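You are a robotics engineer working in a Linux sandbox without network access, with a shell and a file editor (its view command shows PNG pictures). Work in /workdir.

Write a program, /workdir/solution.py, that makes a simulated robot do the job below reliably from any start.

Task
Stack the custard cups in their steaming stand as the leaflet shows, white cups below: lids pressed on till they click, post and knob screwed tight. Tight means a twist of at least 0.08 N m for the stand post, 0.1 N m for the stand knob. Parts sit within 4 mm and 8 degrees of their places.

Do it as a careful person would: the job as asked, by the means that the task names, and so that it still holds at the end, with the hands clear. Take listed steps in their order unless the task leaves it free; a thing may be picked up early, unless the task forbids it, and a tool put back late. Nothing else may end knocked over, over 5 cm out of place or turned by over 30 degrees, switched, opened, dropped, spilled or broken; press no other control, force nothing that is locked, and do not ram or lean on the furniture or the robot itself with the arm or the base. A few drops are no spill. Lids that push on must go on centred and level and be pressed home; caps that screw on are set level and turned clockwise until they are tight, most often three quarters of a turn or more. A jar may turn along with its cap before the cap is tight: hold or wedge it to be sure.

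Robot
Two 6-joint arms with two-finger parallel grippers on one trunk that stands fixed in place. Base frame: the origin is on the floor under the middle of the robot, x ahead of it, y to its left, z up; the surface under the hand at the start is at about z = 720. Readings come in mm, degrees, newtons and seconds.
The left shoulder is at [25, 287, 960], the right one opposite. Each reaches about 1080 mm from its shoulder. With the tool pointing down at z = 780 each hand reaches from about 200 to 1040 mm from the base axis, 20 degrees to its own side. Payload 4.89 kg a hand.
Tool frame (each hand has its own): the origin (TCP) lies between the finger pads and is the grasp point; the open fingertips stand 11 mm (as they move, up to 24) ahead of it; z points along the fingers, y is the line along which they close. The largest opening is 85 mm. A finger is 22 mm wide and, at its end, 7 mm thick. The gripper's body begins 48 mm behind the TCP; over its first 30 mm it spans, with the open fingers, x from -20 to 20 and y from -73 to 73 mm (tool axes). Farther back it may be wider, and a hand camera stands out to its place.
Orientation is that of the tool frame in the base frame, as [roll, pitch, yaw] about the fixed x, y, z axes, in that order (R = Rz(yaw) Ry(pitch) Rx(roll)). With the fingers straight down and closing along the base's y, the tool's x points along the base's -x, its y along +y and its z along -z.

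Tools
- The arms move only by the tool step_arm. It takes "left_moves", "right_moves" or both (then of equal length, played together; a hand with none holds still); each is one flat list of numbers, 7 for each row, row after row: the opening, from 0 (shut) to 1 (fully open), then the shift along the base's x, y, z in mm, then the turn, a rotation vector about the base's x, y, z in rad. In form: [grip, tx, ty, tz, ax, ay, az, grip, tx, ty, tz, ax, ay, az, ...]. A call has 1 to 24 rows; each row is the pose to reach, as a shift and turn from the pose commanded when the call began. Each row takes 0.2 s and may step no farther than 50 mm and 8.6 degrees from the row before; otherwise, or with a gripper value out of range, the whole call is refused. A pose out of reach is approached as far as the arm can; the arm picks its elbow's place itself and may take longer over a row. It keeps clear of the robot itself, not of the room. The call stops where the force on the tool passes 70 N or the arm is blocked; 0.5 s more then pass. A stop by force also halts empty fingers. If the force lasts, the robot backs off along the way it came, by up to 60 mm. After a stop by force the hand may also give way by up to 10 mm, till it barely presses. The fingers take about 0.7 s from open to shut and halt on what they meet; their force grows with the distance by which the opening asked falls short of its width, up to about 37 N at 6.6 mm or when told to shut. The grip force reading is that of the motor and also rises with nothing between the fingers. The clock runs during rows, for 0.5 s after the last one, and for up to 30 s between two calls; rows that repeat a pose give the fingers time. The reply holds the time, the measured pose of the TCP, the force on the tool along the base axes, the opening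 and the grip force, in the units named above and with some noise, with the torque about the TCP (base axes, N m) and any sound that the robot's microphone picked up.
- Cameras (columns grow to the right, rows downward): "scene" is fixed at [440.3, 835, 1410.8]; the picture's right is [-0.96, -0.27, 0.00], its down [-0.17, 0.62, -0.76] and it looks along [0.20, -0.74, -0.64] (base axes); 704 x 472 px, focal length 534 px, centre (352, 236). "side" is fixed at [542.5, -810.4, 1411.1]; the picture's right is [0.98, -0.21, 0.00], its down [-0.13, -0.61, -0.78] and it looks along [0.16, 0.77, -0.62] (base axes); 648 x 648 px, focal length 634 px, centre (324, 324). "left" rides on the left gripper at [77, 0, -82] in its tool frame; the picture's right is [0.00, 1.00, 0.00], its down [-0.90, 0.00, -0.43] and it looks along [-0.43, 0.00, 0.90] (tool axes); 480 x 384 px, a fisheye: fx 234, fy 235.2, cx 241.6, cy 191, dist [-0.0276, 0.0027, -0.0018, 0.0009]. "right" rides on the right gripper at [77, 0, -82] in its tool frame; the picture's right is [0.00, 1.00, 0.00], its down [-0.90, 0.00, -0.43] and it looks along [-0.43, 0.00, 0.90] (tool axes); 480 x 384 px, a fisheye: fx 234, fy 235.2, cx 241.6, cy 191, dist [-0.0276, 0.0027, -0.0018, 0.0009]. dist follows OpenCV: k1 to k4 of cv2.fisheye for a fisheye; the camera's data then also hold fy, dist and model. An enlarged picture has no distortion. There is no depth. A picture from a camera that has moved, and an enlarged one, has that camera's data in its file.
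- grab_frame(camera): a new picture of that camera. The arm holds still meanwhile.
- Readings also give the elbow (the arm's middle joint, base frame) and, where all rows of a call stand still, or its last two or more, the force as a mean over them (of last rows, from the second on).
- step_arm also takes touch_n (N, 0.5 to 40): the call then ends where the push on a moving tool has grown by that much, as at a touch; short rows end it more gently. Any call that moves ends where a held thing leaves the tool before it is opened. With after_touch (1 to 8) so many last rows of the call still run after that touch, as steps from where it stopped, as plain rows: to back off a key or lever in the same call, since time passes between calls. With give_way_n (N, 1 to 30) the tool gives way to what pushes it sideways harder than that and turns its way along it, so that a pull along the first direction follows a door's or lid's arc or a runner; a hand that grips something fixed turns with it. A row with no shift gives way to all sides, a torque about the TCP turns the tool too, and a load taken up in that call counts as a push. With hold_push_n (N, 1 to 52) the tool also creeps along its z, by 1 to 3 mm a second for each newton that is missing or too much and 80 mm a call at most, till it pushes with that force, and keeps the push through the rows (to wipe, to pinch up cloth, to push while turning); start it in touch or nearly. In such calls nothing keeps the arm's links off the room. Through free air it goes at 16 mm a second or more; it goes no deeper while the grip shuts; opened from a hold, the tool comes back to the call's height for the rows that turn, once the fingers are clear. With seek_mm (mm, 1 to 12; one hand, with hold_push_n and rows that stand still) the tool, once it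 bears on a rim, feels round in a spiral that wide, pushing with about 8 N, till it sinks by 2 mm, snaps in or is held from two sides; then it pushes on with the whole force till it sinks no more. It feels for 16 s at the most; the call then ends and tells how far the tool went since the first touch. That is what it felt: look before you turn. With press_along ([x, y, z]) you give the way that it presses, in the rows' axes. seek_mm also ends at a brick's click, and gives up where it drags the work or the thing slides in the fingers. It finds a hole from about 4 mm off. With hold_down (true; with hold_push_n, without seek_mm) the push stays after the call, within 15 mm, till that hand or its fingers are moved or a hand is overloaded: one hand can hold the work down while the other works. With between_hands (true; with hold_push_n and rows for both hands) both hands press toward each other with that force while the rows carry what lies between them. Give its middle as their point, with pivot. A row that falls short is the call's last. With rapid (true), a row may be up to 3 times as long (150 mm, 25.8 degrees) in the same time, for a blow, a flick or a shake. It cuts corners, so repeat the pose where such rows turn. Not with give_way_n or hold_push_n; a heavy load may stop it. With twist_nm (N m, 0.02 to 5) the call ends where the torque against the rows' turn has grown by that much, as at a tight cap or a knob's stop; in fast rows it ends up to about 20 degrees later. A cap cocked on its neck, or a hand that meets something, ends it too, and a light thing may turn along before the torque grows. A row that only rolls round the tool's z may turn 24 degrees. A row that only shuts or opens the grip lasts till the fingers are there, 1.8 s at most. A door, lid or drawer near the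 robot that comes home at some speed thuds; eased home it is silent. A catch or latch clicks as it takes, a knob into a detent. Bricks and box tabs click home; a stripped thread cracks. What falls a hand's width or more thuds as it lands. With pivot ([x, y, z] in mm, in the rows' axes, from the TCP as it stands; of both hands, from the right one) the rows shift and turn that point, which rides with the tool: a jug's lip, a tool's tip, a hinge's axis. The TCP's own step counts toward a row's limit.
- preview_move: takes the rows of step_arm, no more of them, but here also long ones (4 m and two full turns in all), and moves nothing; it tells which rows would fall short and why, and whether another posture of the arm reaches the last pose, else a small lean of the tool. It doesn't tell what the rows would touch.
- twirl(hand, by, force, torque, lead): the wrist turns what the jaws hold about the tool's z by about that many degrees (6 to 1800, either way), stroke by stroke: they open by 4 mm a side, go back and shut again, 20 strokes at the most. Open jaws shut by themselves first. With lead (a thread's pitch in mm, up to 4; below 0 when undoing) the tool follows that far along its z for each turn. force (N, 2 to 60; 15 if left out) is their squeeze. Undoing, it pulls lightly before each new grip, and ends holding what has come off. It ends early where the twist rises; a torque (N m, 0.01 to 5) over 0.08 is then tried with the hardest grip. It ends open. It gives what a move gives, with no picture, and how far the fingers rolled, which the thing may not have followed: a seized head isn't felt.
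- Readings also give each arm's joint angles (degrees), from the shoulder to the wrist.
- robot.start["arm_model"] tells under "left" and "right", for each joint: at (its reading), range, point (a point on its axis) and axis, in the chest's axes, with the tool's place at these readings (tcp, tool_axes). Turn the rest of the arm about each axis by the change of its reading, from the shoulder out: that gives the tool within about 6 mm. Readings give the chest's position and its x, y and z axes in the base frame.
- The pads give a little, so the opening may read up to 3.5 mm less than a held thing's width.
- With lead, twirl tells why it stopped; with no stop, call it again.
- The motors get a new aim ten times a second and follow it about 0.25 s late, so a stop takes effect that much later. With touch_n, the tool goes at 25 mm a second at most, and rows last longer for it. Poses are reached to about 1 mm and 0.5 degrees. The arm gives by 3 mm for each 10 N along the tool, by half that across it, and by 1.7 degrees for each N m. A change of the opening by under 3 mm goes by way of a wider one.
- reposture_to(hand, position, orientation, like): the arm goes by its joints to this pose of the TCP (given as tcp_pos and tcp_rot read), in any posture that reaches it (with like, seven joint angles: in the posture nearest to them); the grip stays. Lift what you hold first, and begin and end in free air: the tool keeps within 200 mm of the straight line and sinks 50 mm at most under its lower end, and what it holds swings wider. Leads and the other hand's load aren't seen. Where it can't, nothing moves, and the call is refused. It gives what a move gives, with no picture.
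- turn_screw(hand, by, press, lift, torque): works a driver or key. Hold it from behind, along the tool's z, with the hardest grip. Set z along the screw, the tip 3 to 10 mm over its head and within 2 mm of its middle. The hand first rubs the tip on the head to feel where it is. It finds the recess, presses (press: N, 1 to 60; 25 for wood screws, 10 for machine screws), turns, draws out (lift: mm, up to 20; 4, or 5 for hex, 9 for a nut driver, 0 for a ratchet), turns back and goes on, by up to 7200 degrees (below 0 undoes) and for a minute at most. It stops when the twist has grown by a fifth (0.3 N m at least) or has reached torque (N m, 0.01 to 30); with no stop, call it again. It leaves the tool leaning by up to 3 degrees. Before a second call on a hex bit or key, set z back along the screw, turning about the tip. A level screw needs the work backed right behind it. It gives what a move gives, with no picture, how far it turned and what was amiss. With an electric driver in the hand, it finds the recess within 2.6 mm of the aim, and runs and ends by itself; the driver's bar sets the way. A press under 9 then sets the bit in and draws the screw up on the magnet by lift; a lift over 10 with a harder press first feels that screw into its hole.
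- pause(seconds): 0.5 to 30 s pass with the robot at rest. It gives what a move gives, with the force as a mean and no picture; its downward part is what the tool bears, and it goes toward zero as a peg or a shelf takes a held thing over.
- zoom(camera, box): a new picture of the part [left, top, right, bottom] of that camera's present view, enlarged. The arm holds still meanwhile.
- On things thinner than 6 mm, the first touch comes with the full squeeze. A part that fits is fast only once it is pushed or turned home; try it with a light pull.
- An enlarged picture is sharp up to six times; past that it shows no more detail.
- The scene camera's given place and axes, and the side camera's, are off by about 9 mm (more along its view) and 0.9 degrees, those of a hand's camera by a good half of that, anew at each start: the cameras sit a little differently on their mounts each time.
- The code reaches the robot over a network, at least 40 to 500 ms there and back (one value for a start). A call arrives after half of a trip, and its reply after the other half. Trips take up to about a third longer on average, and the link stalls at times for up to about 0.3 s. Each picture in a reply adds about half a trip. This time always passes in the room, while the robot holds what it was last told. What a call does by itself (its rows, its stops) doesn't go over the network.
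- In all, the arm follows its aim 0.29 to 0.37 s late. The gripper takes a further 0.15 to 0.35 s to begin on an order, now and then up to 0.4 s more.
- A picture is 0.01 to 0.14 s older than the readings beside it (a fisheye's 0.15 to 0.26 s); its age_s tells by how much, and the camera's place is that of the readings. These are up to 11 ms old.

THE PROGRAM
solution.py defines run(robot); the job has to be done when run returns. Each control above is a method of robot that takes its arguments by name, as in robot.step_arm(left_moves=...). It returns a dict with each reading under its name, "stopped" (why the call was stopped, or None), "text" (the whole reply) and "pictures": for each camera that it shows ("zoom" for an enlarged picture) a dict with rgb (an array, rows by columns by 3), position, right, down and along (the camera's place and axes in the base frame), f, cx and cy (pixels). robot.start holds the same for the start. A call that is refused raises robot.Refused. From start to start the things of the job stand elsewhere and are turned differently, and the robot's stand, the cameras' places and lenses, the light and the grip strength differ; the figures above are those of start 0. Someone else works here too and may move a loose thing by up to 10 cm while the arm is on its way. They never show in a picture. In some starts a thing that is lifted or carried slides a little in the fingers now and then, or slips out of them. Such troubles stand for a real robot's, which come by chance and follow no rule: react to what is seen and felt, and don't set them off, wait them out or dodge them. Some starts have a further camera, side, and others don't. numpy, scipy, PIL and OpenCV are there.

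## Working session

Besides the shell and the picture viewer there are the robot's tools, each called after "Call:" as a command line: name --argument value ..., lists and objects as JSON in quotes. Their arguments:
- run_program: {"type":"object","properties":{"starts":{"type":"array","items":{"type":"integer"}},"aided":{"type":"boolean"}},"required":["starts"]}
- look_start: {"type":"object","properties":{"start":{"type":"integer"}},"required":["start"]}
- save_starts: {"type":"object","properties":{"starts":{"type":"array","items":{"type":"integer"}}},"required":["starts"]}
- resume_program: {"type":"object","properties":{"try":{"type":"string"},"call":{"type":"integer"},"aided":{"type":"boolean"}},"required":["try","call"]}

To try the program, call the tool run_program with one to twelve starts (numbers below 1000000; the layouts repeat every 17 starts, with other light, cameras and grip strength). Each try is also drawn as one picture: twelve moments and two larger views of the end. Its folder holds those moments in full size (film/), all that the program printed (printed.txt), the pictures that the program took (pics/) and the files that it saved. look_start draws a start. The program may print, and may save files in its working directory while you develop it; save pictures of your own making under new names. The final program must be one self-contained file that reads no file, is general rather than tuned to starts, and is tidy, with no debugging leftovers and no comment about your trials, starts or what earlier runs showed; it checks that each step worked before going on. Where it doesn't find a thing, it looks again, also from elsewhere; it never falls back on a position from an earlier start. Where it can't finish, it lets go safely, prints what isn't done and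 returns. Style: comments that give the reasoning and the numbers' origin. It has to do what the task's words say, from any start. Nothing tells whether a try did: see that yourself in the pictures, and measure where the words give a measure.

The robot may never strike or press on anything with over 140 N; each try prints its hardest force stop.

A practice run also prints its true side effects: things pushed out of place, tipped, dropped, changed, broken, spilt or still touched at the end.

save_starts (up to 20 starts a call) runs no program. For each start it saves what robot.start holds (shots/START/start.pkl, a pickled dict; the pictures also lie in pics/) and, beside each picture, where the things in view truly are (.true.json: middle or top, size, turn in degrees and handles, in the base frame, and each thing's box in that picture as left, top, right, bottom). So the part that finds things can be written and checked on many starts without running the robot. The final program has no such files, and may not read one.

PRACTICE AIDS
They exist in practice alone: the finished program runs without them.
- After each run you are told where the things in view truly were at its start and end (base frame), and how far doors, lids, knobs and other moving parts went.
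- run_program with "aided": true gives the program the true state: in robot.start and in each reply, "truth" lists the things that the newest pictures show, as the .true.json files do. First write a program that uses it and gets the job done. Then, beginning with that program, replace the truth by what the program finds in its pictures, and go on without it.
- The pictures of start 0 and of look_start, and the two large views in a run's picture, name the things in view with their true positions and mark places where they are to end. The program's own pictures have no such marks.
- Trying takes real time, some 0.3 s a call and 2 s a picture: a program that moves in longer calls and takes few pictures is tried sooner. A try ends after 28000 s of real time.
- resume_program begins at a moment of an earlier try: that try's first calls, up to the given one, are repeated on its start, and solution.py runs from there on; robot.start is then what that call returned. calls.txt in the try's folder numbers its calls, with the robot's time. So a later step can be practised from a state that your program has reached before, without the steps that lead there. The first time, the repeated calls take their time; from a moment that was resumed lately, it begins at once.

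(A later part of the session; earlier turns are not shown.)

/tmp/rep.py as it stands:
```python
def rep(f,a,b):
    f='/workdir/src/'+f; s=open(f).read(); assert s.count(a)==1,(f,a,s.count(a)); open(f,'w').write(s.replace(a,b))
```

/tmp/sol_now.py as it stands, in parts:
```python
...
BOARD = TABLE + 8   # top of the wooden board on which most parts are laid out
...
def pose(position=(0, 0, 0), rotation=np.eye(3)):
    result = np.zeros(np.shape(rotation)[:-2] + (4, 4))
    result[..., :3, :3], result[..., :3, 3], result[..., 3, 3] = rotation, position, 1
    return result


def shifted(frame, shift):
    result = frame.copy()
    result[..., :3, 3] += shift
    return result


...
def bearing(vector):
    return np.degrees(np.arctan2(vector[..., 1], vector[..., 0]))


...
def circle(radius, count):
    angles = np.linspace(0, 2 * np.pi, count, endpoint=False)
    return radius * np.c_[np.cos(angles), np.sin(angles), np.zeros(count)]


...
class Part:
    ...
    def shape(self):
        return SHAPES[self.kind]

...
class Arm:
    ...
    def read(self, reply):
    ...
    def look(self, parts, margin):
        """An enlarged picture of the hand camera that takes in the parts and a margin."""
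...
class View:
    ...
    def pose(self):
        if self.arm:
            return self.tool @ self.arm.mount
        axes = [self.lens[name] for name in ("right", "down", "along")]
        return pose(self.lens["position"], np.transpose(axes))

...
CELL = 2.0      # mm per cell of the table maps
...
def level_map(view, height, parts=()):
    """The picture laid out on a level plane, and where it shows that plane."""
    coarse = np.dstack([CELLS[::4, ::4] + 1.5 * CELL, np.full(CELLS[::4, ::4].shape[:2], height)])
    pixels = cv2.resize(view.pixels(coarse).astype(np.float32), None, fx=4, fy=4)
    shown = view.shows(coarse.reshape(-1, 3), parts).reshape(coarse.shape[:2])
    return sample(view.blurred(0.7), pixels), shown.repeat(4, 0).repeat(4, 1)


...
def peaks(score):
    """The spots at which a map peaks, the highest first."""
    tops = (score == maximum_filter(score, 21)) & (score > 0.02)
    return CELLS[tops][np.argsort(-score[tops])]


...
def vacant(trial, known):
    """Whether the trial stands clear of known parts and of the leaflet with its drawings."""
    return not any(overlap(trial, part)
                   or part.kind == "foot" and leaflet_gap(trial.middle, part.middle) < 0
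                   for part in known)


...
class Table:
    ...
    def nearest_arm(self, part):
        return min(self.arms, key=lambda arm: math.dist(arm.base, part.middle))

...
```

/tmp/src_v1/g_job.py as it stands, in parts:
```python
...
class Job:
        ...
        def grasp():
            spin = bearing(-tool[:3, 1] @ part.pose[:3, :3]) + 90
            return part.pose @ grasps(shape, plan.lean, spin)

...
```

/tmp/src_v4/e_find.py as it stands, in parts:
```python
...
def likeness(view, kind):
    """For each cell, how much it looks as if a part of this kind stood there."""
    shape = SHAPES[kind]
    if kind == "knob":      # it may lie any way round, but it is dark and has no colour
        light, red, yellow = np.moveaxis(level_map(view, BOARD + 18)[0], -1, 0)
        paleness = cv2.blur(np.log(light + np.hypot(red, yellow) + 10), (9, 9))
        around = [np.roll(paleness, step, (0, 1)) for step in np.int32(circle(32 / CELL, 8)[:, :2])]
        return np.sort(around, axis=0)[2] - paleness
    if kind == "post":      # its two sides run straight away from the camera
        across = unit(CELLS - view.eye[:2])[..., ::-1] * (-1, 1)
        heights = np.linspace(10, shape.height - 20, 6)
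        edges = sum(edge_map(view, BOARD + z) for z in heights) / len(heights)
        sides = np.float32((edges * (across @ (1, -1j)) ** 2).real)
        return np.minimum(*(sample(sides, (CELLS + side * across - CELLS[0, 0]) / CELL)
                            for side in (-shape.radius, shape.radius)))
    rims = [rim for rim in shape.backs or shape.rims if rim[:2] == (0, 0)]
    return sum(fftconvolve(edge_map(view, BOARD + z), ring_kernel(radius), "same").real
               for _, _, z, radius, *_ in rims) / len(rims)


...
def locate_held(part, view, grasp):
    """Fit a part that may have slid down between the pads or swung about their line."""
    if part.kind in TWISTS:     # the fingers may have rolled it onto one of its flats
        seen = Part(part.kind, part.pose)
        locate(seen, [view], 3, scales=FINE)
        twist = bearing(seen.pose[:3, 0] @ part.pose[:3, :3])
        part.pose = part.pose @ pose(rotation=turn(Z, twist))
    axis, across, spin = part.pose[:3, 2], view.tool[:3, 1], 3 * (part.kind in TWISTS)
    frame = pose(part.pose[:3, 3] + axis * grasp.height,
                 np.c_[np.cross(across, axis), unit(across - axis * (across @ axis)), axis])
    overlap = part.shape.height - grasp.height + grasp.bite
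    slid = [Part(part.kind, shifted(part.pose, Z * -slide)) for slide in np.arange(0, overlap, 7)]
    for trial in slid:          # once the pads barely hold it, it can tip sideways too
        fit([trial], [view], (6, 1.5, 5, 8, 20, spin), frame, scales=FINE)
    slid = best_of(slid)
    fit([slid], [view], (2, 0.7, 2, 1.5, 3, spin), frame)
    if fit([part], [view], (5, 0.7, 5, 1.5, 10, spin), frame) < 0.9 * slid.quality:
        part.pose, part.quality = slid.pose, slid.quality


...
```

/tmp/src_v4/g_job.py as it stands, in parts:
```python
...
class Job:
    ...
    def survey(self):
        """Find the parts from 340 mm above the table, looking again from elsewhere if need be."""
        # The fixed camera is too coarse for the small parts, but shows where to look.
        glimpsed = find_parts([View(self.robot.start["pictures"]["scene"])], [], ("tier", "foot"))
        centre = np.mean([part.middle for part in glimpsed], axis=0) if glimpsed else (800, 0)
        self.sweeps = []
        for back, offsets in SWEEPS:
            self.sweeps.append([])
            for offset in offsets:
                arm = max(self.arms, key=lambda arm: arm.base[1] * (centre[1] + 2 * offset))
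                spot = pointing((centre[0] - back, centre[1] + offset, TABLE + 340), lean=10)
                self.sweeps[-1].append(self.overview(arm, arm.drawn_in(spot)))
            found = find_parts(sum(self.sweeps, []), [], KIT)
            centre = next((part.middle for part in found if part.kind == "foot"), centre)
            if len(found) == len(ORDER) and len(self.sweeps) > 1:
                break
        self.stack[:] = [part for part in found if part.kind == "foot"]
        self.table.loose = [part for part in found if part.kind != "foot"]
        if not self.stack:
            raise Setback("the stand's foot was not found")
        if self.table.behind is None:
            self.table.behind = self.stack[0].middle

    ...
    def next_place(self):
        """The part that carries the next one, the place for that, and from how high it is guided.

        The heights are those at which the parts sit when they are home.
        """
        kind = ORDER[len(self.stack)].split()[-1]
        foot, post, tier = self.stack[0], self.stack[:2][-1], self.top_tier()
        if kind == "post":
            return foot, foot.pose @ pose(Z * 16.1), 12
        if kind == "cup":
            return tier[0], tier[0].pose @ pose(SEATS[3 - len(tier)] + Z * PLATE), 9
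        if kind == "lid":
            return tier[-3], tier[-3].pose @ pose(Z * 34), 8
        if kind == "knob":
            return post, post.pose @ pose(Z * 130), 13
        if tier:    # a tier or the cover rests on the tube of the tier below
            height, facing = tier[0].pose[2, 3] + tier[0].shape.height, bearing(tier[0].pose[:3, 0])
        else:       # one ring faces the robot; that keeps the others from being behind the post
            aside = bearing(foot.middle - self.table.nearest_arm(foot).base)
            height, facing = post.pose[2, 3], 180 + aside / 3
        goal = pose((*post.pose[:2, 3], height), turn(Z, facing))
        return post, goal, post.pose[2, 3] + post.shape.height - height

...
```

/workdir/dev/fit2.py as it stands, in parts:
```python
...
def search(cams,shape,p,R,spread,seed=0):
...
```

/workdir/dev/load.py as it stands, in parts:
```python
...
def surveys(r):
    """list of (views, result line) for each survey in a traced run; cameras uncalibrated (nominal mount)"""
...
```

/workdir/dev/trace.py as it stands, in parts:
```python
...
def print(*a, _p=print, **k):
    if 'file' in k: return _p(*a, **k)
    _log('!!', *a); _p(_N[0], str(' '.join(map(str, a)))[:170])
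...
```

```bash
cd /workdir; cat > dev/t_knob.py <<'E'
exec(open('/workdir/dev/load.py').read())
import re
def variant(view,mode):
    light, red, yellow = np.moveaxis(level_map(view, BOARD + 18)[0], -1, 0)
    raw=np.log(light + np.hypot(red, yellow) + 10)
    pale=cv2.blur(raw,(9,9))
    around=np.sort([np.roll(pale, step, (0, 1)) for step in np.int32(circle(32 / CELL, 8)[:, :2])],axis=0)
    if mode==0: return around[2]-pale
    if mode==1: return around[2]-cv2.blur(minimum_filter(raw,3),(9,9))
    if mode==2: return around[1]-cv2.blur(minimum_filter(raw,3),(9,9))
    if mode==3:
        col=cv2.blur(np.hypot(red,yellow),(9,9)); return (around[2]-pale)/(1+col/20)
lk0=likeness
for r in sorted(glob.glob('/workdir/runs/01[78]_*')):
    r=os.path.basename(r); tr=open(f'/workdir/runs/{r}/trace.txt').read()
    m=re.search(r'> grip plan\(\w+,knob@\[([^\]]*)\]',tr)
    if not m: continue
    true=np.array(m.group(1).split(),float)[:2]
    vs,line=surveys(r)[0][:2]
    known=[Part(k,pose(np.array(p.split(),float))) for k,p in re.findall(r'(\w+)@\[([^\]]*)\]',line) if k!='knob']
    out=[]
    for mode in range(4):
        likeness=lambda v,k: variant(v,mode)
        total,covers=0,0.5
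        for view in vs:
            covered = minimum_filter(level_map(view, BOARD + 14)[1], 15, mode="constant")
            total += maximum_filter(likeness(view,'knob'), 3) * covered; covers += covered
        sc=cv2.GaussianBlur(total / covers, (0, 0), 1)
        sp=[s for s in peaks(sc)[:60] if vacant(Part('knob',pose((*s,BOARD))),known)]
        val=lambda s: sc[int((s[1]+700)/2),int((s[0]-170)/2)]
        good=[s for s in sp if math.dist(s,true)<32]; bad=[s for s in sp if math.dist(s,true)>=32]
        out.append(f"{val(good[0]) if good else 0:.2f}/{val(bad[0]):.2f}({math.dist(good[0],true) if good else 0:2.0f})")
    print(r,true,*out,flush=True)
E
timeout 560 python dev/t_knob.py
```

```text
017_start102 [ 937.3 -365.7] 0.71/0.72(15) 0.88/0.86(15) 0.76/0.70( 9) 0.65/0.45(15)
017_start103 [ 816.9 -368.1] 0.69/0.48(25) 0.88/0.55(25) 0.84/0.50(24) 0.52/0.21(25)
017_start105 [ 837.2 -328.6] 0.80/0.43(20) 0.87/0.46(15) 0.85/0.41(17) 0.64/0.14(16)
017_start106 [ 712.2 -206.1] 1.04/0.40( 6) 1.06/0.52( 8) 1.01/0.38( 7) 0.94/0.26( 7)
017_start107 [ 703.1 -263.2] 0.80/0.48(10) 0.87/0.68(14) 0.85/0.64(12) 0.74/0.38( 9)
017_start108 [ 455.5 -140. ] 0.85/0.49( 6) 1.02/0.60(10) 0.97/0.56( 7) 0.74/0.28( 2)
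017_start109 [ 864.4 -367.3] 0.68/0.51( 5) 0.70/0.61( 7) 0.67/0.58(10) 0.47/0.19( 5)
017_start110 [ 669.9 -355.7] 0.95/0.47(10) 0.97/0.72(10) 0.93/0.50(12) 0.85/0.33( 8)
017_start111 [ 821.5 -155.7] 0.99/0.47( 6) 1.03/0.58( 6) 0.99/0.52(10) 0.93/0.33( 5)
018_start102 [ 936.9 -366. ] 0.57/0.69(15) 0.81/0.85(16) 0.58/0.50(18) 0.50/0.44(15)
018_start104 [ 843.1 -368.1] 0.87/0.65(11) 1.03/0.82(14) 0.93/0.78(10) 0.53/0.38( 6)
018_start107 [ 702.6 -262.8] 0.93/0.54(11) 1.08/0.69(14) 1.05/0.64(14) 0.78/0.40( 9)
018_start110 [ 670.1 -355.9] 1.17/0.69(10) 1.20/0.87(10) 1.15/0.71(12) 1.05/0.44( 9)
018_start112 [ 916. -242.] 1.09/0.60( 7) 1.17/0.78( 6) 1.11/0.74( 8) 0.78/0.31( 7)
018_start113 [991.3 -81. ] 0.00/0.77( 0) 0.00/0.95( 0) 0.00/0.86( 0) 0.00/0.67( 0)
018_start114 [ 963.8 -251.8] 1.01/0.47(16) 1.10/0.66(16) 1.03/0.60(18) 0.76/0.26(14)
018_start115 [ 939.6 -345.8] 0.61/0.60(21) 0.76/0.69(21) 0.65/0.57(18) 0.33/0.33(19)
018_start116 [1026.5 -336.3] 0.76/0.70(23) 0.87/0.86(23) 0.83/0.82(23) 0.62/0.45(23)
018_start117 [ 799.3 -200. ] 0.98/0.63( 5) 1.11/0.82( 8) 0.99/0.72( 9) 0.62/0.39( 4)
018_start118 [ 683.2 -178.1] 1.06/0.75(11) 1.24/0.93(13) 1.13/0.63( 9) 0.78/0.49( 5)
018_start119 [ 937.3 -365.6] 0.78/0.47( 3) 0.96/0.66( 4) 0.84/0.54( 5) 0.58/0.30( 3)
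```

```bash
cd /workdir; python - <<'E'
import sys; sys.path.insert(0,'/tmp')
from rep import rep
rep('e_find.py','''        paleness = cv2.blur(np.log(light + np.hypot(red, yellow) + 10), (9, 9))
        around = [np.roll(paleness, step, (0, 1)) for step in np.int32(circle(32 / CELL, 8)[:, :2])]
        return np.sort(around, axis=0)[2] - paleness
''','''        colour, patch = np.hypot(red, yellow), (9, 9)   # 18 mm, half the knob's width
        paleness = cv2.blur(np.log(light + colour + 10), patch)
        around = [np.roll(paleness, step, (0, 1)) for step in np.int32(circle(32 / CELL, 8)[:, :2])]
        # Two of the eight sides may be dark too, with its shadow or a neighbour.
        return (np.sort(around, axis=0)[2] - paleness) / (1 + cv2.blur(colour, patch) / 20)
''')
rep('e_find.py','''    overlap = part.shape.height - grasp.height + grasp.bite
    slid = [Part(part.kind, shifted(part.pose, Z * -slide)) for slide in np.arange(0, overlap, 7)]
''','''    held = part.shape.height - grasp.height + grasp.bite    # how far it can slide before it falls
    slid = [Part(part.kind, shifted(part.pose, Z * -slide)) for slide in np.arange(0, held, 7)]
''')
rep('g_job.py','''        else:       # one ring faces the robot; that keeps the others from being behind the post
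            aside = bearing(foot.middle - self.table.nearest_arm(foot).base)
            height, facing = post.pose[2, 3], 180 + aside / 3
''','''        else:       # one ring faces the robot; that keeps the others from being behind the post
            height, facing = post.pose[2, 3], 180
''')
rep('g_job.py','''        if tier:    # a tier or the cover rests on the tube of the tier below
''','''        if tier:    # it rests on the tube of the tier below; the leaflet has the rings in line
''')
rep('g_job.py','''        # The fixed camera is too coarse for the small parts, but shows where to look.
''','''        # The fixed camera is too coarse for the small parts, but shows where to look.  If it
        # shows nothing, the rows of overviews are laid across the middle of the arms' reach.
''')
E
dev/build.sh dev/trace.py; awk 'length>100' src/*.py
```

```text
1872 solution.py
```

Call:
run_program --starts '[120,121,122,123,124,125,126,127,128,129,130,134]'

```text
start 120: the program ran to its end; ended at 1046 s after 378 calls; force stops 0; side effects: none; picture: runs/019_start120/film.png
truly, at the start (base frame, mm): stand foot middle [828.0, 140.0, 742.0], turned -90.0 degrees; cup tier middle [833.0, 348.0, 756.0], turned -90.0 degrees; vanilla custard cup middle [687.0, 288.0, 749.0], turned 113.0 degrees; vanilla custard cup middle [690.0, 213.0, 749.0], turned -90.0 degrees; vanilla custard cup middle [690.0, 121.0, 749.0], turned -90.0 degrees; cup tier middle [848.0, -59.0, 756.0], turned 5.0 degrees; chocolate custard cup middle [690.0, -1.0, 749.0], turned -90.0 degrees; chocolate custard cup middle [690.0, -93.0, 749.0], turned -90.0 degrees; chocolate custard cup middle [614.0, -270.0, 749.0], turned -120.0 degrees; drip cover middle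 [660.0, 475.0, 737.0], turned -90.0 degrees; stand post middle [868.0, -230.0, 799.0], turned -90.0 degrees; cup lid middle [606.0, 305.0, 734.0], turned -90.0 degrees; cup lid middle [606.0, 213.0, 734.0], turned -90.0 degrees; cup lid middle [601.0, 87.0, 734.0], turned -112.0 degrees; cup lid middle [752.0, -243.0, 734.0], turned 98.0 degrees; cup lid middle [605.0, -55.0, 734.0], turned 105.0 degrees
truly, at the end (base frame, mm): stand foot middle [827.0, 139.0, 742.0], turned -90.0 degrees; cup tier middle [828.0, 139.0, 828.0], turned -90.0 degrees; vanilla custard cup middle [775.0, 139.0, 769.0], turned 113.0 degrees; vanilla custard cup middle [854.0, 92.0, 769.0], turned -70.0 degrees; vanilla custard cup middle [855.0, 185.0, 769.0], turned -60.0 degrees; cup tier middle [828.0, 139.0, 772.0], turned 30.0 degrees; chocolate custard cup middle [776.0, 138.0, 825.0], turned -82.0 degrees; chocolate custard cup middle [855.0, 185.0, 825.0], turned -41.0 degrees; chocolate custard cup middle [853.0, 92.0, 825.0], turned -101.0 degrees; drip cover middle [827.0, 138.0, 865.0], turned -123.0 degrees; stand post middle [827.0, 139.0, 816.0], turned -57.0 degrees; cup lid middle [775.0, 139.0, 788.0], turned -131.0 degrees; cup lid middle [854.0, 92.0, 788.0], turned -120.0 degrees; cup lid middle [855.0, 185.0, 788.0], turned -72.0 degrees; cup lid middle [776.0, 138.0, 844.0], turned 129.0 degrees; cup lid middle [855.0, 185.0, 844.0], turned 156.0 degrees
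378 stacked 18 cpu 153

start 121: the program ran to its end; ended at 1994 s after 617 calls; force stops 0; side effects: none; picture: runs/019_start121/film.png
truly, at the start (base frame, mm): stand foot middle [878.0, 40.0, 742.0], turned -90.0 degrees; cup tier middle [883.0, 248.0, 756.0], turned -90.0 degrees; vanilla custard cup middle [740.0, 205.0, 749.0], turned -90.0 degrees; vanilla custard cup middle [740.0, 113.0, 749.0], turned -90.0 degrees; vanilla custard cup middle [740.0, 21.0, 749.0], turned -90.0 degrees; cup tier middle [899.0, -147.0, 756.0], turned -89.0 degrees; chocolate custard cup middle [660.0, -11.0, 749.0], turned 94.0 degrees; chocolate custard cup middle [746.0, -98.0, 749.0], turned -5.0 degrees; chocolate custard cup middle [1058.0, -272.0, 741.0], turned 15.0 degrees; drip cover middle [677.0, 466.0, 737.0], turned -46.0 degrees; stand post middle [918.0, -330.0, 799.0], turned -90.0 degrees; cup lid middle [633.0, 216.0, 734.0], turned 35.0 degrees; cup lid middle [658.0, 72.0, 734.0], turned 82.0 degrees; cup lid middle [638.0, -198.0, 734.0], turned 116.0 degrees; cup lid middle [662.0, -86.0, 734.0], turned 171.0 degrees; cup lid middle [761.0, -410.0, 731.0], turned -113.0 degrees
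truly, at the end (base frame, mm): stand foot middle [850.0, 67.0, 742.0], turned -93.0 degrees; cup tier middle [850.0, 67.0, 772.0], turned -90.0 degrees; vanilla custard cup middle [875.0, 21.0, 769.0], turned -99.0 degrees; vanilla custard cup middle [876.0, 112.0, 769.0], turned -60.0 degrees; vanilla custard cup middle [740.0, 21.0, 749.0], turned -90.0 degrees; cup tier middle [900.0, -139.0, 756.0], turned -90.0 degrees; chocolate custard cup middle [660.0, -11.0, 749.0], turned 94.0 degrees; chocolate custard cup middle [746.0, -98.0, 749.0], turned -5.0 degrees; chocolate custard cup middle [1058.0, -272.0, 741.0], turned 15.0 degrees; drip cover middle [677.0, 466.0, 737.0], turned -46.0 degrees; stand post middle [850.0, 67.0, 816.0], turned -59.0 degrees; cup lid middle [633.0, 216.0, 734.0], turned 35.0 degrees; cup lid middle [658.0, 72.0, 734.0], turned 82.0 degrees; cup lid middle [638.0, -198.0, 734.0], turned 116.0 degrees; cup lid middle [662.0, -86.0, 734.0], turned 171.0 degrees; cup lid middle [761.0, -410.0, 731.0], turned -112.0 degrees
240 Setback with 5 parts stacked: the white cup is not where it was seen
331 Setback with 5 parts stacked: the white cup is not where it was seen
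426 Setback with 5 parts stacked: the white cup is not where it was seen
521 Setback with 5 parts stacked: the white cup is not where it was seen
613 Setback with 5 parts stacked: the white cup is not where it was seen
613 Not done: stack the white cup, stack the yellow lid, stack the yellow lid, stack the yellow lid, stack the tier, stack the brown cup, stack the brown cup, stack the brown
617 stacked 5 cpu 391

start 122: the program ran to its end; ended at 1431 s after 457 calls; force stops 0; side effects: none; picture: runs/019_start122/film.png
truly, at the start (base frame, mm): stand foot middle [875.0, 108.0, 742.0], turned -88.0 degrees; cup tier middle [875.0, 316.0, 756.0], turned -88.0 degrees; vanilla custard cup middle [734.0, 230.0, 749.0], turned 167.0 degrees; vanilla custard cup middle [846.0, 450.0, 749.0], turned 87.0 degrees; vanilla custard cup middle [738.0, 85.0, 749.0], turned -88.0 degrees; cup tier middle [873.0, -84.0, 756.0], turned -177.0 degrees; chocolate custard cup middle [734.0, -16.0, 749.0], turned -169.0 degrees; chocolate custard cup middle [821.0, -249.0, 749.0], turned -98.0 degrees; chocolate custard cup middle [852.0, -408.0, 741.0], turned -149.0 degrees; drip cover middle [698.0, 438.0, 737.0], turned -88.0 degrees; stand post middle [925.0, -261.0, 799.0], turned -88.0 degrees; cup lid middle [649.0, 267.0, 734.0], turned -88.0 degrees; cup lid middle [651.0, 175.0, 734.0], turned -88.0 degrees; cup lid middle [611.0, 77.0, 733.0], turned 43.0 degrees; cup lid middle [656.0, -20.0, 734.0], turned 81.0 degrees; cup lid middle [643.0, -145.0, 734.0], turned 24.0 degrees
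truly, at the end (base frame, mm): stand foot middle [875.0, 108.0, 742.0], turned -88.0 degrees; cup tier middle [874.0, 107.0, 772.0], turned -89.0 degrees; vanilla custard cup middle [820.0, 106.0, 769.0], turned 159.0 degrees; vanilla custard cup middle [900.0, 153.0, 769.0], turned 179.0 degrees; vanilla custard cup middle [902.0, 62.0, 769.0], turned -39.0 degrees; cup tier middle [875.0, 108.0, 828.0], turned 148.0 degrees; chocolate custard cup middle [903.0, 153.0, 825.0], turned -130.0 degrees; chocolate custard cup middle [822.0, 109.0, 825.0], turned -42.0 degrees; chocolate custard cup middle [899.0, 61.0, 825.0], turned -48.0 degrees; drip cover middle [875.0, 108.0, 865.0], turned -109.0 degrees; stand post middle [875.0, 108.0, 816.0], turned -54.0 degrees; cup lid middle [902.0, 62.0, 788.0], turned -87.0 degrees; cup lid middle [820.0, 106.0, 788.0], turned -39.0 degrees; cup lid middle [900.0, 153.0, 788.0], turned 92.0 degrees; cup lid middle [903.0, 153.0, 844.0], turned 125.0 degrees; cup lid middle [899.0, 61.0, 844.0], turned 16.0 degrees
128 Setback with 4 parts stacked: the white cup is not where it was seen
278 Setback with 11 parts stacked: the brown cup slipped out of the fingers
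400 Setback with 17 parts stacked: the knob slipped out of the fingers
457 stacked 18 cpu 237

start 123: the program ran to its end; ended at 1079 s after 377 calls; force stops 0; side effects: none; picture: runs/019_start123/film.png
truly, at the start (base frame, mm): stand foot middle [928.0, 140.0, 742.0], turned -90.0 degrees; cup tier middle [933.0, 348.0, 756.0], turned -90.0 degrees; vanilla custard cup middle [790.0, 305.0, 749.0], turned -90.0 degrees; vanilla custard cup middle [790.0, 213.0, 749.0], turned -90.0 degrees; vanilla custard cup middle [700.0, 300.0, 749.0], turned 166.0 degrees; cup tier middle [933.0, -68.0, 756.0], turned -90.0 degrees; chocolate custard cup middle [769.0, 17.0, 749.0], turned 89.0 degrees; chocolate custard cup middle [1044.0, -269.0, 746.0], turned 148.0 degrees; chocolate custard cup middle [780.0, 91.0, 749.0], turned -66.0 degrees; drip cover middle [760.0, 475.0, 737.0], turned -90.0 degrees; stand post middle [968.0, -230.0, 799.0], turned -90.0 degrees; cup lid middle [914.0, 490.0, 734.0], turned -59.0 degrees; cup lid middle [673.0, 223.0, 734.0], turned 1.0 degrees; cup lid middle [670.0, 126.0, 734.0], turned -146.0 degrees; cup lid middle [673.0, 9.0, 734.0], turned 41.0 degrees; cup lid middle [802.0, -102.0, 734.0], turned 77.0 degrees
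truly, at the end (base frame, mm): stand foot middle [891.0, 151.0, 742.0], turned -87.0 degrees; cup tier middle [892.0, 151.0, 828.0], turned -90.0 degrees; vanilla custard cup middle [919.0, 104.0, 769.0], turned -108.0 degrees; vanilla custard cup middle [839.0, 149.0, 769.0], turned -119.0 degrees; vanilla custard cup middle [917.0, 196.0, 769.0], turned -94.0 degrees; cup tier middle [892.0, 151.0, 772.0], turned -89.0 degrees; chocolate custard cup middle [918.0, 196.0, 825.0], turned 160.0 degrees; chocolate custard cup middle [838.0, 151.0, 825.0], turned 169.0 degrees; chocolate custard cup middle [918.0, 106.0, 825.0], turned -96.0 degrees; drip cover middle [892.0, 151.0, 865.0], turned -122.0 degrees; stand post middle [891.0, 151.0, 816.0], turned -55.0 degrees; cup lid middle [839.0, 149.0, 788.0], turned -78.0 degrees; cup lid middle [917.0, 196.0, 788.0], turned 32.0 degrees; cup lid middle [919.0, 104.0, 788.0], turned -166.0 degrees; cup lid middle [918.0, 106.0, 844.0], turned 31.0 degrees; cup lid middle [918.0, 196.0, 844.0], turned 138.0 degrees
377 stacked 18 cpu 140

start 124: the program ran to its end; ended at 1590 s after 458 calls; force stops 0; side effects: none; picture: runs/019_start124/film.png
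truly, at the start (base frame, mm): stand foot middle [878.0, 140.0, 742.0], turned -90.0 degrees; cup tier middle [880.0, 446.0, 756.0], turned -89.0 degrees; vanilla custard cup middle [740.0, 305.0, 749.0], turned -90.0 degrees; vanilla custard cup middle [740.0, 213.0, 749.0], turned -90.0 degrees; vanilla custard cup middle [740.0, 121.0, 749.0], turned -90.0 degrees; cup tier middle [883.0, -68.0, 756.0], turned -90.0 degrees; chocolate custard cup middle [727.0, 15.0, 749.0], turned -107.0 degrees; chocolate custard cup middle [917.0, -336.0, 741.0], turned 48.0 degrees; chocolate custard cup middle [974.0, -203.0, 749.0], turned 1.0 degrees; drip cover middle [671.0, 457.0, 737.0], turned -65.0 degrees; stand post middle [918.0, -230.0, 799.0], turned -90.0 degrees; cup lid middle [656.0, 305.0, 734.0], turned -90.0 degrees; cup lid middle [656.0, 213.0, 734.0], turned -90.0 degrees; cup lid middle [656.0, 121.0, 734.0], turned -90.0 degrees; cup lid middle [639.0, 33.0, 734.0], turned -5.0 degrees; cup lid middle [656.0, -93.0, 734.0], turned -90.0 degrees
truly, at the end (base frame, mm): stand foot middle [876.0, 137.0, 742.0], turned -91.0 degrees; cup tier middle [877.0, 137.0, 828.0], turned -96.0 degrees; vanilla custard cup middle [903.0, 182.0, 769.0], turned -72.0 degrees; vanilla custard cup middle [823.0, 138.0, 769.0], turned -92.0 degrees; vanilla custard cup middle [901.0, 92.0, 769.0], turned 179.0 degrees; cup tier middle [876.0, 138.0, 772.0], turned -91.0 degrees; chocolate custard cup middle [907.0, 179.0, 825.0], turned -71.0 degrees; chocolate custard cup middle [899.0, 88.0, 825.0], turned 124.0 degrees; chocolate custard cup middle [824.0, 143.0, 825.0], turned 17.0 degrees; drip cover middle [876.0, 136.0, 865.0], turned -91.0 degrees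; stand post middle [876.0, 137.0, 816.0], turned -59.0 degrees; cup lid middle [903.0, 182.0, 788.0], turned -42.0 degrees; cup lid middle [823.0, 138.0, 788.0], turned -41.0 degrees; cup lid middle [901.0, 92.0, 788.0], turned -90.0 degrees; cup lid middle [824.0, 143.0, 844.0], turned 3.0 degrees; cup lid middle [899.0, 88.0, 844.0], turned -90.0 degrees
106 Setback with 2 parts stacked: the tier does not sit in its place
458 stacked 18 cpu 356

start 125: the program ran to its end; ended at 1160 s after 402 calls; force stops 0; side effects: none; picture: runs/019_start125/film.png
truly, at the start (base frame, mm): stand foot middle [528.0, 190.0, 742.0], turned -90.0 degrees; cup tier middle [533.0, 398.0, 756.0], turned -90.0 degrees; vanilla custard cup middle [407.0, 353.0, 749.0], turned -92.0 degrees; vanilla custard cup middle [395.0, 428.0, 749.0], turned -5.0 degrees; vanilla custard cup middle [394.0, 197.0, 749.0], turned 93.0 degrees; cup tier middle [533.0, -18.0, 756.0], turned -90.0 degrees; chocolate custard cup middle [383.0, 103.0, 749.0], turned -2.0 degrees; chocolate custard cup middle [390.0, -43.0, 749.0], turned -90.0 degrees; chocolate custard cup middle [624.0, -156.0, 749.0], turned 1.0 degrees; drip cover middle [341.0, 558.0, 737.0], turned -1.0 degrees; stand post middle [568.0, -180.0, 799.0], turned -90.0 degrees; cup lid middle [273.0, 341.0, 734.0], turned 167.0 degrees; cup lid middle [306.0, 263.0, 734.0], turned -90.0 degrees; cup lid middle [293.0, 176.0, 734.0], turned -180.0 degrees; cup lid middle [265.0, 84.0, 734.0], turned 125.0 degrees; cup lid middle [301.0, -128.0, 734.0], turned 42.0 degrees
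truly, at the end (base frame, mm): stand foot middle [528.0, 190.0, 742.0], turned -91.0 degrees; cup tier middle [529.0, 190.0, 828.0], turned -90.0 degrees; vanilla custard cup middle [473.0, 189.0, 769.0], turned -142.0 degrees; vanilla custard cup middle [553.0, 143.0, 769.0], turned -74.0 degrees; vanilla custard cup middle [554.0, 235.0, 769.0], turned 123.0 degrees; cup tier middle [527.0, 189.0, 772.0], turned -90.0 degrees; chocolate custard cup middle [475.0, 190.0, 825.0], turned 17.0 degrees; chocolate custard cup middle [555.0, 144.0, 825.0], turned -70.0 degrees; chocolate custard cup middle [555.0, 235.0, 825.0], turned 31.0 degrees; drip cover middle [528.0, 191.0, 865.0], turned -62.0 degrees; stand post middle [528.0, 190.0, 816.0], turned -57.0 degrees; cup lid middle [473.0, 189.0, 788.0], turned 57.0 degrees; cup lid middle [553.0, 143.0, 788.0], turned -100.0 degrees; cup lid middle [554.0, 235.0, 788.0], turned 151.0 degrees; cup lid middle [475.0, 190.0, 844.0], turned 155.0 degrees; cup lid middle [555.0, 235.0, 844.0], turned 52.0 degrees
193 Setback with 8 parts stacked: the right arm was stopped: it fell short of its goal
402 stacked 18 cpu 162

start 126: the program ran to its end; ended at 1096 s after 375 calls; force stops 0; side effects: none; picture: runs/019_start126/film.png
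truly, at the start (base frame, mm): stand foot middle [940.0, 143.0, 742.0], turned -90.0 degrees; cup tier middle [945.0, 351.0, 756.0], turned -90.0 degrees; vanilla custard cup middle [797.0, 342.0, 749.0], turned -120.0 degrees; vanilla custard cup middle [802.0, 216.0, 749.0], turned -90.0 degrees; vanilla custard cup middle [802.0, 124.0, 749.0], turned -90.0 degrees; cup tier middle [945.0, -65.0, 756.0], turned -90.0 degrees; chocolate custard cup middle [802.0, 2.0, 749.0], turned -90.0 degrees; chocolate custard cup middle [918.0, -203.0, 749.0], turned -173.0 degrees; chocolate custard cup middle [961.0, -276.0, 749.0], turned 93.0 degrees; drip cover middle [740.0, 512.0, 737.0], turned -108.0 degrees; stand post middle [980.0, -227.0, 799.0], turned -90.0 degrees; cup lid middle [684.0, 322.0, 734.0], turned 141.0 degrees; cup lid middle [718.0, 216.0, 734.0], turned -90.0 degrees; cup lid middle [713.0, 114.0, 734.0], turned 90.0 degrees; cup lid middle [718.0, 2.0, 734.0], turned -90.0 degrees; cup lid middle [757.0, -89.0, 734.0], turned -159.0 degrees
truly, at the end (base frame, mm): stand foot middle [916.0, 167.0, 742.0], turned -88.0 degrees; cup tier middle [916.0, 168.0, 772.0], turned -90.0 degrees; vanilla custard cup middle [943.0, 122.0, 769.0], turned -140.0 degrees; vanilla custard cup middle [864.0, 168.0, 769.0], turned -79.0 degrees; vanilla custard cup middle [943.0, 214.0, 769.0], turned -160.0 degrees; cup tier middle [917.0, 168.0, 828.0], turned -91.0 degrees; chocolate custard cup middle [944.0, 212.0, 825.0], turned -51.0 degrees; chocolate custard cup middle [942.0, 122.0, 825.0], turned -117.0 degrees; chocolate custard cup middle [864.0, 169.0, 825.0], turned 121.0 degrees; drip cover middle [917.0, 167.0, 865.0], turned -129.0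 degrees; stand post middle [916.0, 167.0, 816.0], turned -56.0 degrees; cup lid middle [943.0, 214.0, 788.0], turned 161.0 degrees; cup lid middle [943.0, 122.0, 788.0], turned -109.0 degrees; cup lid middle [864.0, 168.0, 788.0], turned 100.0 degrees; cup lid middle [944.0, 212.0, 844.0], turned -40.0 degrees; cup lid middle [864.0, 169.0, 844.0], turned -140.0 degrees
375 stacked 18 cpu 148

start 127: the program ran to its end; ended at 1173 s after 401 calls; force stops 0; side effects: none; picture: runs/019_start127/film.png
truly, at the start (base frame, mm): stand foot middle [828.0, 40.0, 742.0], turned -90.0 degrees; cup tier middle [833.0, 248.0, 756.0], turned -90.0 degrees; vanilla custard cup middle [698.0, 212.0, 749.0], turned 116.0 degrees; vanilla custard cup middle [678.0, 126.0, 749.0], turned -67.0 degrees; vanilla custard cup middle [673.0, -14.0, 749.0], turned 156.0 degrees; cup tier middle [833.0, -168.0, 756.0], turned -90.0 degrees; chocolate custard cup middle [690.0, -101.0, 749.0], turned -90.0 degrees; chocolate custard cup middle [778.0, -381.0, 749.0], turned -123.0 degrees; chocolate custard cup middle [559.0, -344.0, 747.0], turned 51.0 degrees; drip cover middle [660.0, 375.0, 737.0], turned -90.0 degrees; stand post middle [868.0, -330.0, 799.0], turned -90.0 degrees; cup lid middle [606.0, 205.0, 734.0], turned -90.0 degrees; cup lid middle [578.0, 103.0, 734.0], turned 73.0 degrees; cup lid middle [585.0, 13.0, 734.0], turned -7.0 degrees; cup lid middle [578.0, -76.0, 734.0], turned -83.0 degrees; cup lid middle [627.0, -180.0, 734.0], turned -33.0 degrees
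truly, at the end (base frame, mm): stand foot middle [828.0, 40.0, 742.0], turned -90.0 degrees; cup tier middle [828.0, 40.0, 828.0], turned -92.0 degrees; vanilla custard cup middle [855.0, 86.0, 769.0], turned 148.0 degrees; vanilla custard cup middle [857.0, -7.0, 769.0], turned 164.0 degrees; vanilla custard cup middle [775.0, 38.0, 769.0], turned 146.0 degrees; cup tier middle [828.0, 39.0, 772.0], turned -89.0 degrees; chocolate custard cup middle [855.0, 84.0, 825.0], turned -41.0 degrees; chocolate custard cup middle [853.0, -6.0, 825.0], turned -135.0 degrees; chocolate custard cup middle [775.0, 42.0, 825.0], turned 87.0 degrees; drip cover middle [829.0, 39.0, 865.0], turned -122.0 degrees; stand post middle [828.0, 40.0, 816.0], turned -68.0 degrees; cup lid middle [775.0, 38.0, 788.0], turned -90.0 degrees; cup lid middle [855.0, 86.0, 788.0], turned 122.0 degrees; cup lid middle [857.0, -7.0, 788.0], turned 41.0 degrees; cup lid middle [853.0, -6.0, 844.0], turned -83.0 degrees; cup lid middle [855.0, 84.0, 844.0], turned 28.0 degrees
401 stacked 18 cpu 153

start 128: the program ran to its end; ended at 1048 s after 374 calls; force stops 0; side effects: none; picture: runs/019_start128/film.png
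truly, at the start (base frame, mm): stand foot middle [931.0, 199.0, 742.0], turned -89.0 degrees; cup tier middle [932.0, 407.0, 756.0], turned -89.0 degrees; vanilla custard cup middle [797.0, 469.0, 749.0], turned 15.0 degrees; vanilla custard cup middle [792.0, 269.0, 749.0], turned -89.0 degrees; vanilla custard cup middle [794.0, 339.0, 749.0], turned 170.0 degrees; cup tier middle [940.0, -9.0, 756.0], turned -89.0 degrees; chocolate custard cup middle [768.0, 83.0, 749.0], turned -66.0 degrees; chocolate custard cup middle [715.0, -210.0, 749.0], turned -36.0 degrees; chocolate custard cup middle [864.0, -310.0, 741.0], turned 75.0 degrees; drip cover middle [718.0, 612.0, 737.0], turned -78.0 degrees; stand post middle [979.0, -170.0, 799.0], turned -89.0 degrees; cup lid middle [703.0, 382.0, 734.0], turned 33.0 degrees; cup lid middle [686.0, 278.0, 734.0], turned 116.0 degrees; cup lid middle [710.0, 175.0, 734.0], turned -89.0 degrees; cup lid middle [811.0, -56.0, 734.0], turned 95.0 degrees; cup lid middle [672.0, 35.0, 734.0], turned -117.0 degrees
truly, at the end (base frame, mm): stand foot middle [904.0, 212.0, 742.0], turned -86.0 degrees; cup tier middle [905.0, 212.0, 772.0], turned -89.0 degrees; vanilla custard cup middle [931.0, 260.0, 769.0], turned 106.0 degrees; vanilla custard cup middle [850.0, 212.0, 769.0], turned -89.0 degrees; vanilla custard cup middle [932.0, 167.0, 769.0], turned 21.0 degrees; cup tier middle [905.0, 212.0, 828.0], turned -89.0 degrees; chocolate custard cup middle [930.0, 257.0, 825.0], turned -23.0 degrees; chocolate custard cup middle [931.0, 167.0, 825.0], turned -16.0 degrees; chocolate custard cup middle [853.0, 211.0, 825.0], turned 107.0 degrees; drip cover middle [903.0, 212.0, 865.0], turned -112.0 degrees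; stand post middle [904.0, 212.0, 816.0], turned -58.0 degrees; cup lid middle [932.0, 167.0, 788.0], turned -18.0 degrees; cup lid middle [931.0, 260.0, 788.0], turned 135.0 degrees; cup lid middle [850.0, 212.0, 788.0], turned -119.0 degrees; cup lid middle [853.0, 211.0, 844.0], turned 113.0 degrees; cup lid middle [931.0, 167.0, 844.0], turned -129.0 degrees
374 stacked 18 cpu 150

start 129: the program ran to its end; ended at 369 s after 125 calls; force stops 0; side effects: none; picture: runs/019_start129/film.png
truly, at the start (base frame, mm): stand foot middle [928.0, 190.0, 742.0], turned -90.0 degrees; cup tier middle [933.0, 398.0, 756.0], turned -90.0 degrees; vanilla custard cup middle [792.0, 372.0, 749.0], turned -173.0 degrees; vanilla custard cup middle [795.0, 298.0, 749.0], turned -173.0 degrees; vanilla custard cup middle [785.0, -147.0, 749.0], turned -16.0 degrees; cup tier middle [933.0, -18.0, 756.0], turned -90.0 degrees; chocolate custard cup middle [788.0, -38.0, 749.0], turned 90.0 degrees; chocolate custard cup middle [674.0, -210.0, 749.0], turned 178.0 degrees; chocolate custard cup middle [1038.0, -207.0, 747.0], turned 85.0 degrees; drip cover middle [746.0, 590.0, 737.0], turned 98.0 degrees; stand post middle [968.0, -180.0, 799.0], turned -90.0 degrees; cup lid middle [708.0, 340.0, 734.0], turned 58.0 degrees; cup lid middle [677.0, 239.0, 734.0], turned 148.0 degrees; cup lid middle [675.0, 139.0, 734.0], turned -147.0 degrees; cup lid middle [787.0, 128.0, 734.0], turned -2.0 degrees; cup lid middle [671.0, 12.0, 734.0], turned -97.0 degrees
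truly, at the end (base frame, mm): stand foot middle [900.0, 207.0, 742.0], turned -90.0 degrees; cup tier middle [933.0, 398.0, 756.0], turned -90.0 degrees; vanilla custard cup middle [792.0, 372.0, 749.0], turned -173.0 degrees; vanilla custard cup middle [795.0, 298.0, 749.0], turned -173.0 degrees; vanilla custard cup middle [785.0, -147.0, 749.0], turned -16.0 degrees; cup tier middle [933.0, -18.0, 756.0], turned -90.0 degrees; chocolate custard cup middle [788.0, -38.0, 749.0], turned 90.0 degrees; chocolate custard cup middle [674.0, -210.0, 749.0], turned 178.0 degrees; chocolate custard cup middle [1038.0, -207.0, 747.0], turned 85.0 degrees; drip cover middle [746.0, 590.0, 737.0], turned 98.0 degrees; stand post middle [968.0, -180.0, 799.0], turned -90.0 degrees; cup lid middle [708.0, 340.0, 734.0], turned 58.0 degrees; cup lid middle [677.0, 239.0, 734.0], turned 148.0 degrees; cup lid middle [675.0, 139.0, 734.0], turned -147.0 degrees; cup lid middle [787.0, 128.0, 734.0], turned -2.0 degrees; cup lid middle [671.0, 12.0, 734.0], turned -97.0 degrees
35 Setback with 1 parts stacked: the teal lid did not stay where it was seen
100 Setback with 1 parts stacked: the post is not where it was seen
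109 Setback with 1 parts stacked: the post is not where it was seen
115 Setback with 1 parts stacked: the post is not where it was seen
121 Setback with 1 parts stacked: the post is not where it was seen
121 Not done: stack the post, stack the tier, stack the white cup, stack the white cup, stack the white cup, stack the yellow lid, stack the yellow lid, stack the yellow lid,
125 stacked 1 cpu 119

start 130: the program ran to its end; ended at 1035 s after 371 calls; force stops 0; side effects: none; picture: runs/019_start130/film.png
truly, at the start (base frame, mm): stand foot middle [778.0, 240.0, 742.0], turned -90.0 degrees; cup tier middle [783.0, 448.0, 756.0], turned -90.0 degrees; vanilla custard cup middle [640.0, 405.0, 749.0], turned -90.0 degrees; vanilla custard cup middle [640.0, 313.0, 749.0], turned -90.0 degrees; vanilla custard cup middle [640.0, 221.0, 749.0], turned -90.0 degrees; cup tier middle [783.0, 32.0, 756.0], turned -90.0 degrees; chocolate custard cup middle [623.0, 128.0, 749.0], turned -49.0 degrees; chocolate custard cup middle [614.0, -181.0, 749.0], turned -60.0 degrees; chocolate custard cup middle [725.0, -224.0, 741.0], turned -134.0 degrees; drip cover middle [632.0, 671.0, 737.0], turned 51.0 degrees; stand post middle [818.0, -130.0, 799.0], turned -90.0 degrees; cup lid middle [556.0, 405.0, 734.0], turned -90.0 degrees; cup lid middle [556.0, 313.0, 734.0], turned -90.0 degrees; cup lid middle [544.0, 233.0, 734.0], turned -167.0 degrees; cup lid middle [512.0, 133.0, 733.0], turned 176.0 degrees; cup lid middle [609.0, -77.0, 734.0], turned -113.0 degrees
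truly, at the end (base frame, mm): stand foot middle [778.0, 240.0, 742.0], turned -90.0 degrees; cup tier middle [779.0, 240.0, 828.0], turned -90.0 degrees; vanilla custard cup middle [803.0, 288.0, 769.0], turned -79.0 degrees; vanilla custard cup middle [805.0, 194.0, 769.0], turned -108.0 degrees; vanilla custard cup middle [725.0, 240.0, 769.0], turned -88.0 degrees; cup tier middle [777.0, 240.0, 772.0], turned -89.0 degrees; chocolate custard cup middle [806.0, 193.0, 825.0], turned -40.0 degrees; chocolate custard cup middle [805.0, 285.0, 825.0], turned -1.0 degrees; chocolate custard cup middle [726.0, 239.0, 825.0], turned -94.0 degrees; drip cover middle [778.0, 240.0, 865.0], turned 13.0 degrees; stand post middle [778.0, 240.0, 816.0], turned -56.0 degrees; cup lid middle [725.0, 240.0, 788.0], turned -91.0 degrees; cup lid middle [803.0, 288.0, 788.0], turned -113.0 degrees; cup lid middle [805.0, 194.0, 788.0], turned -179.0 degrees; cup lid middle [806.0, 193.0, 844.0], turned 167.0 degrees; cup lid middle [726.0, 239.0, 844.0], turned -92.0 degrees
336 Setback with 17 parts stacked: the knob is not where it was seen
371 stacked 18 cpu 159

start 134: the program ran to its end; ended at 1123 s after 383 calls; force stops 0; side effects: none; picture: runs/019_start134/film.png
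truly, at the start (base frame, mm): stand foot middle [828.0, 140.0, 742.0], turned -90.0 degrees; cup tier middle [833.0, 348.0, 756.0], turned -90.0 degrees; vanilla custard cup middle [700.0, 295.0, 749.0], turned 136.0 degrees; vanilla custard cup middle [690.0, 213.0, 749.0], turned -90.0 degrees; vanilla custard cup middle [678.0, 147.0, 749.0], turned -2.0 degrees; cup tier middle [833.0, -68.0, 756.0], turned -90.0 degrees; chocolate custard cup middle [689.0, -78.0, 749.0], turned 55.0 degrees; chocolate custard cup middle [668.0, -283.0, 749.0], turned 1.0 degrees; chocolate custard cup middle [823.0, -356.0, 741.0], turned 55.0 degrees; drip cover middle [660.0, 475.0, 737.0], turned -90.0 degrees; stand post middle [868.0, -230.0, 799.0], turned -90.0 degrees; cup lid middle [565.0, 319.0, 734.0], turned 35.0 degrees; cup lid middle [576.0, 217.0, 734.0], turned 92.0 degrees; cup lid middle [563.0, 126.0, 733.0], turned -114.0 degrees; cup lid middle [565.0, -1.0, 734.0], turned 5.0 degrees; cup lid middle [588.0, -94.0, 734.0], turned -75.0 degrees
truly, at the end (base frame, mm): stand foot middle [828.0, 140.0, 742.0], turned -90.0 degrees; cup tier middle [829.0, 141.0, 828.0], turned -93.0 degrees; vanilla custard cup middle [856.0, 185.0, 769.0], turned 126.0 degrees; vanilla custard cup middle [777.0, 141.0, 769.0], turned -91.0 degrees; vanilla custard cup middle [855.0, 95.0, 769.0], turned 38.0 degrees; cup tier middle [829.0, 141.0, 772.0], turned -90.0 degrees; chocolate custard cup middle [858.0, 184.0, 825.0], turned 102.0 degrees; chocolate custard cup middle [853.0, 94.0, 825.0], turned 7.0 degrees; chocolate custard cup middle [777.0, 144.0, 825.0], turned 91.0 degrees; drip cover middle [829.0, 140.0, 865.0], turned -115.0 degrees; stand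 post middle [828.0, 140.0, 816.0], turned -56.0 degrees; cup lid middle [856.0, 185.0, 788.0], turned 53.0 degrees; cup lid middle [855.0, 95.0, 788.0], turned 41.0 degrees; cup lid middle [777.0, 141.0, 788.0], turned -137.0 degrees; cup lid middle [777.0, 144.0, 844.0], turned 26.0 degrees; cup lid middle [858.0, 184.0, 844.0], turned -25.0 degrees
383 stacked 18 cpu 148
```

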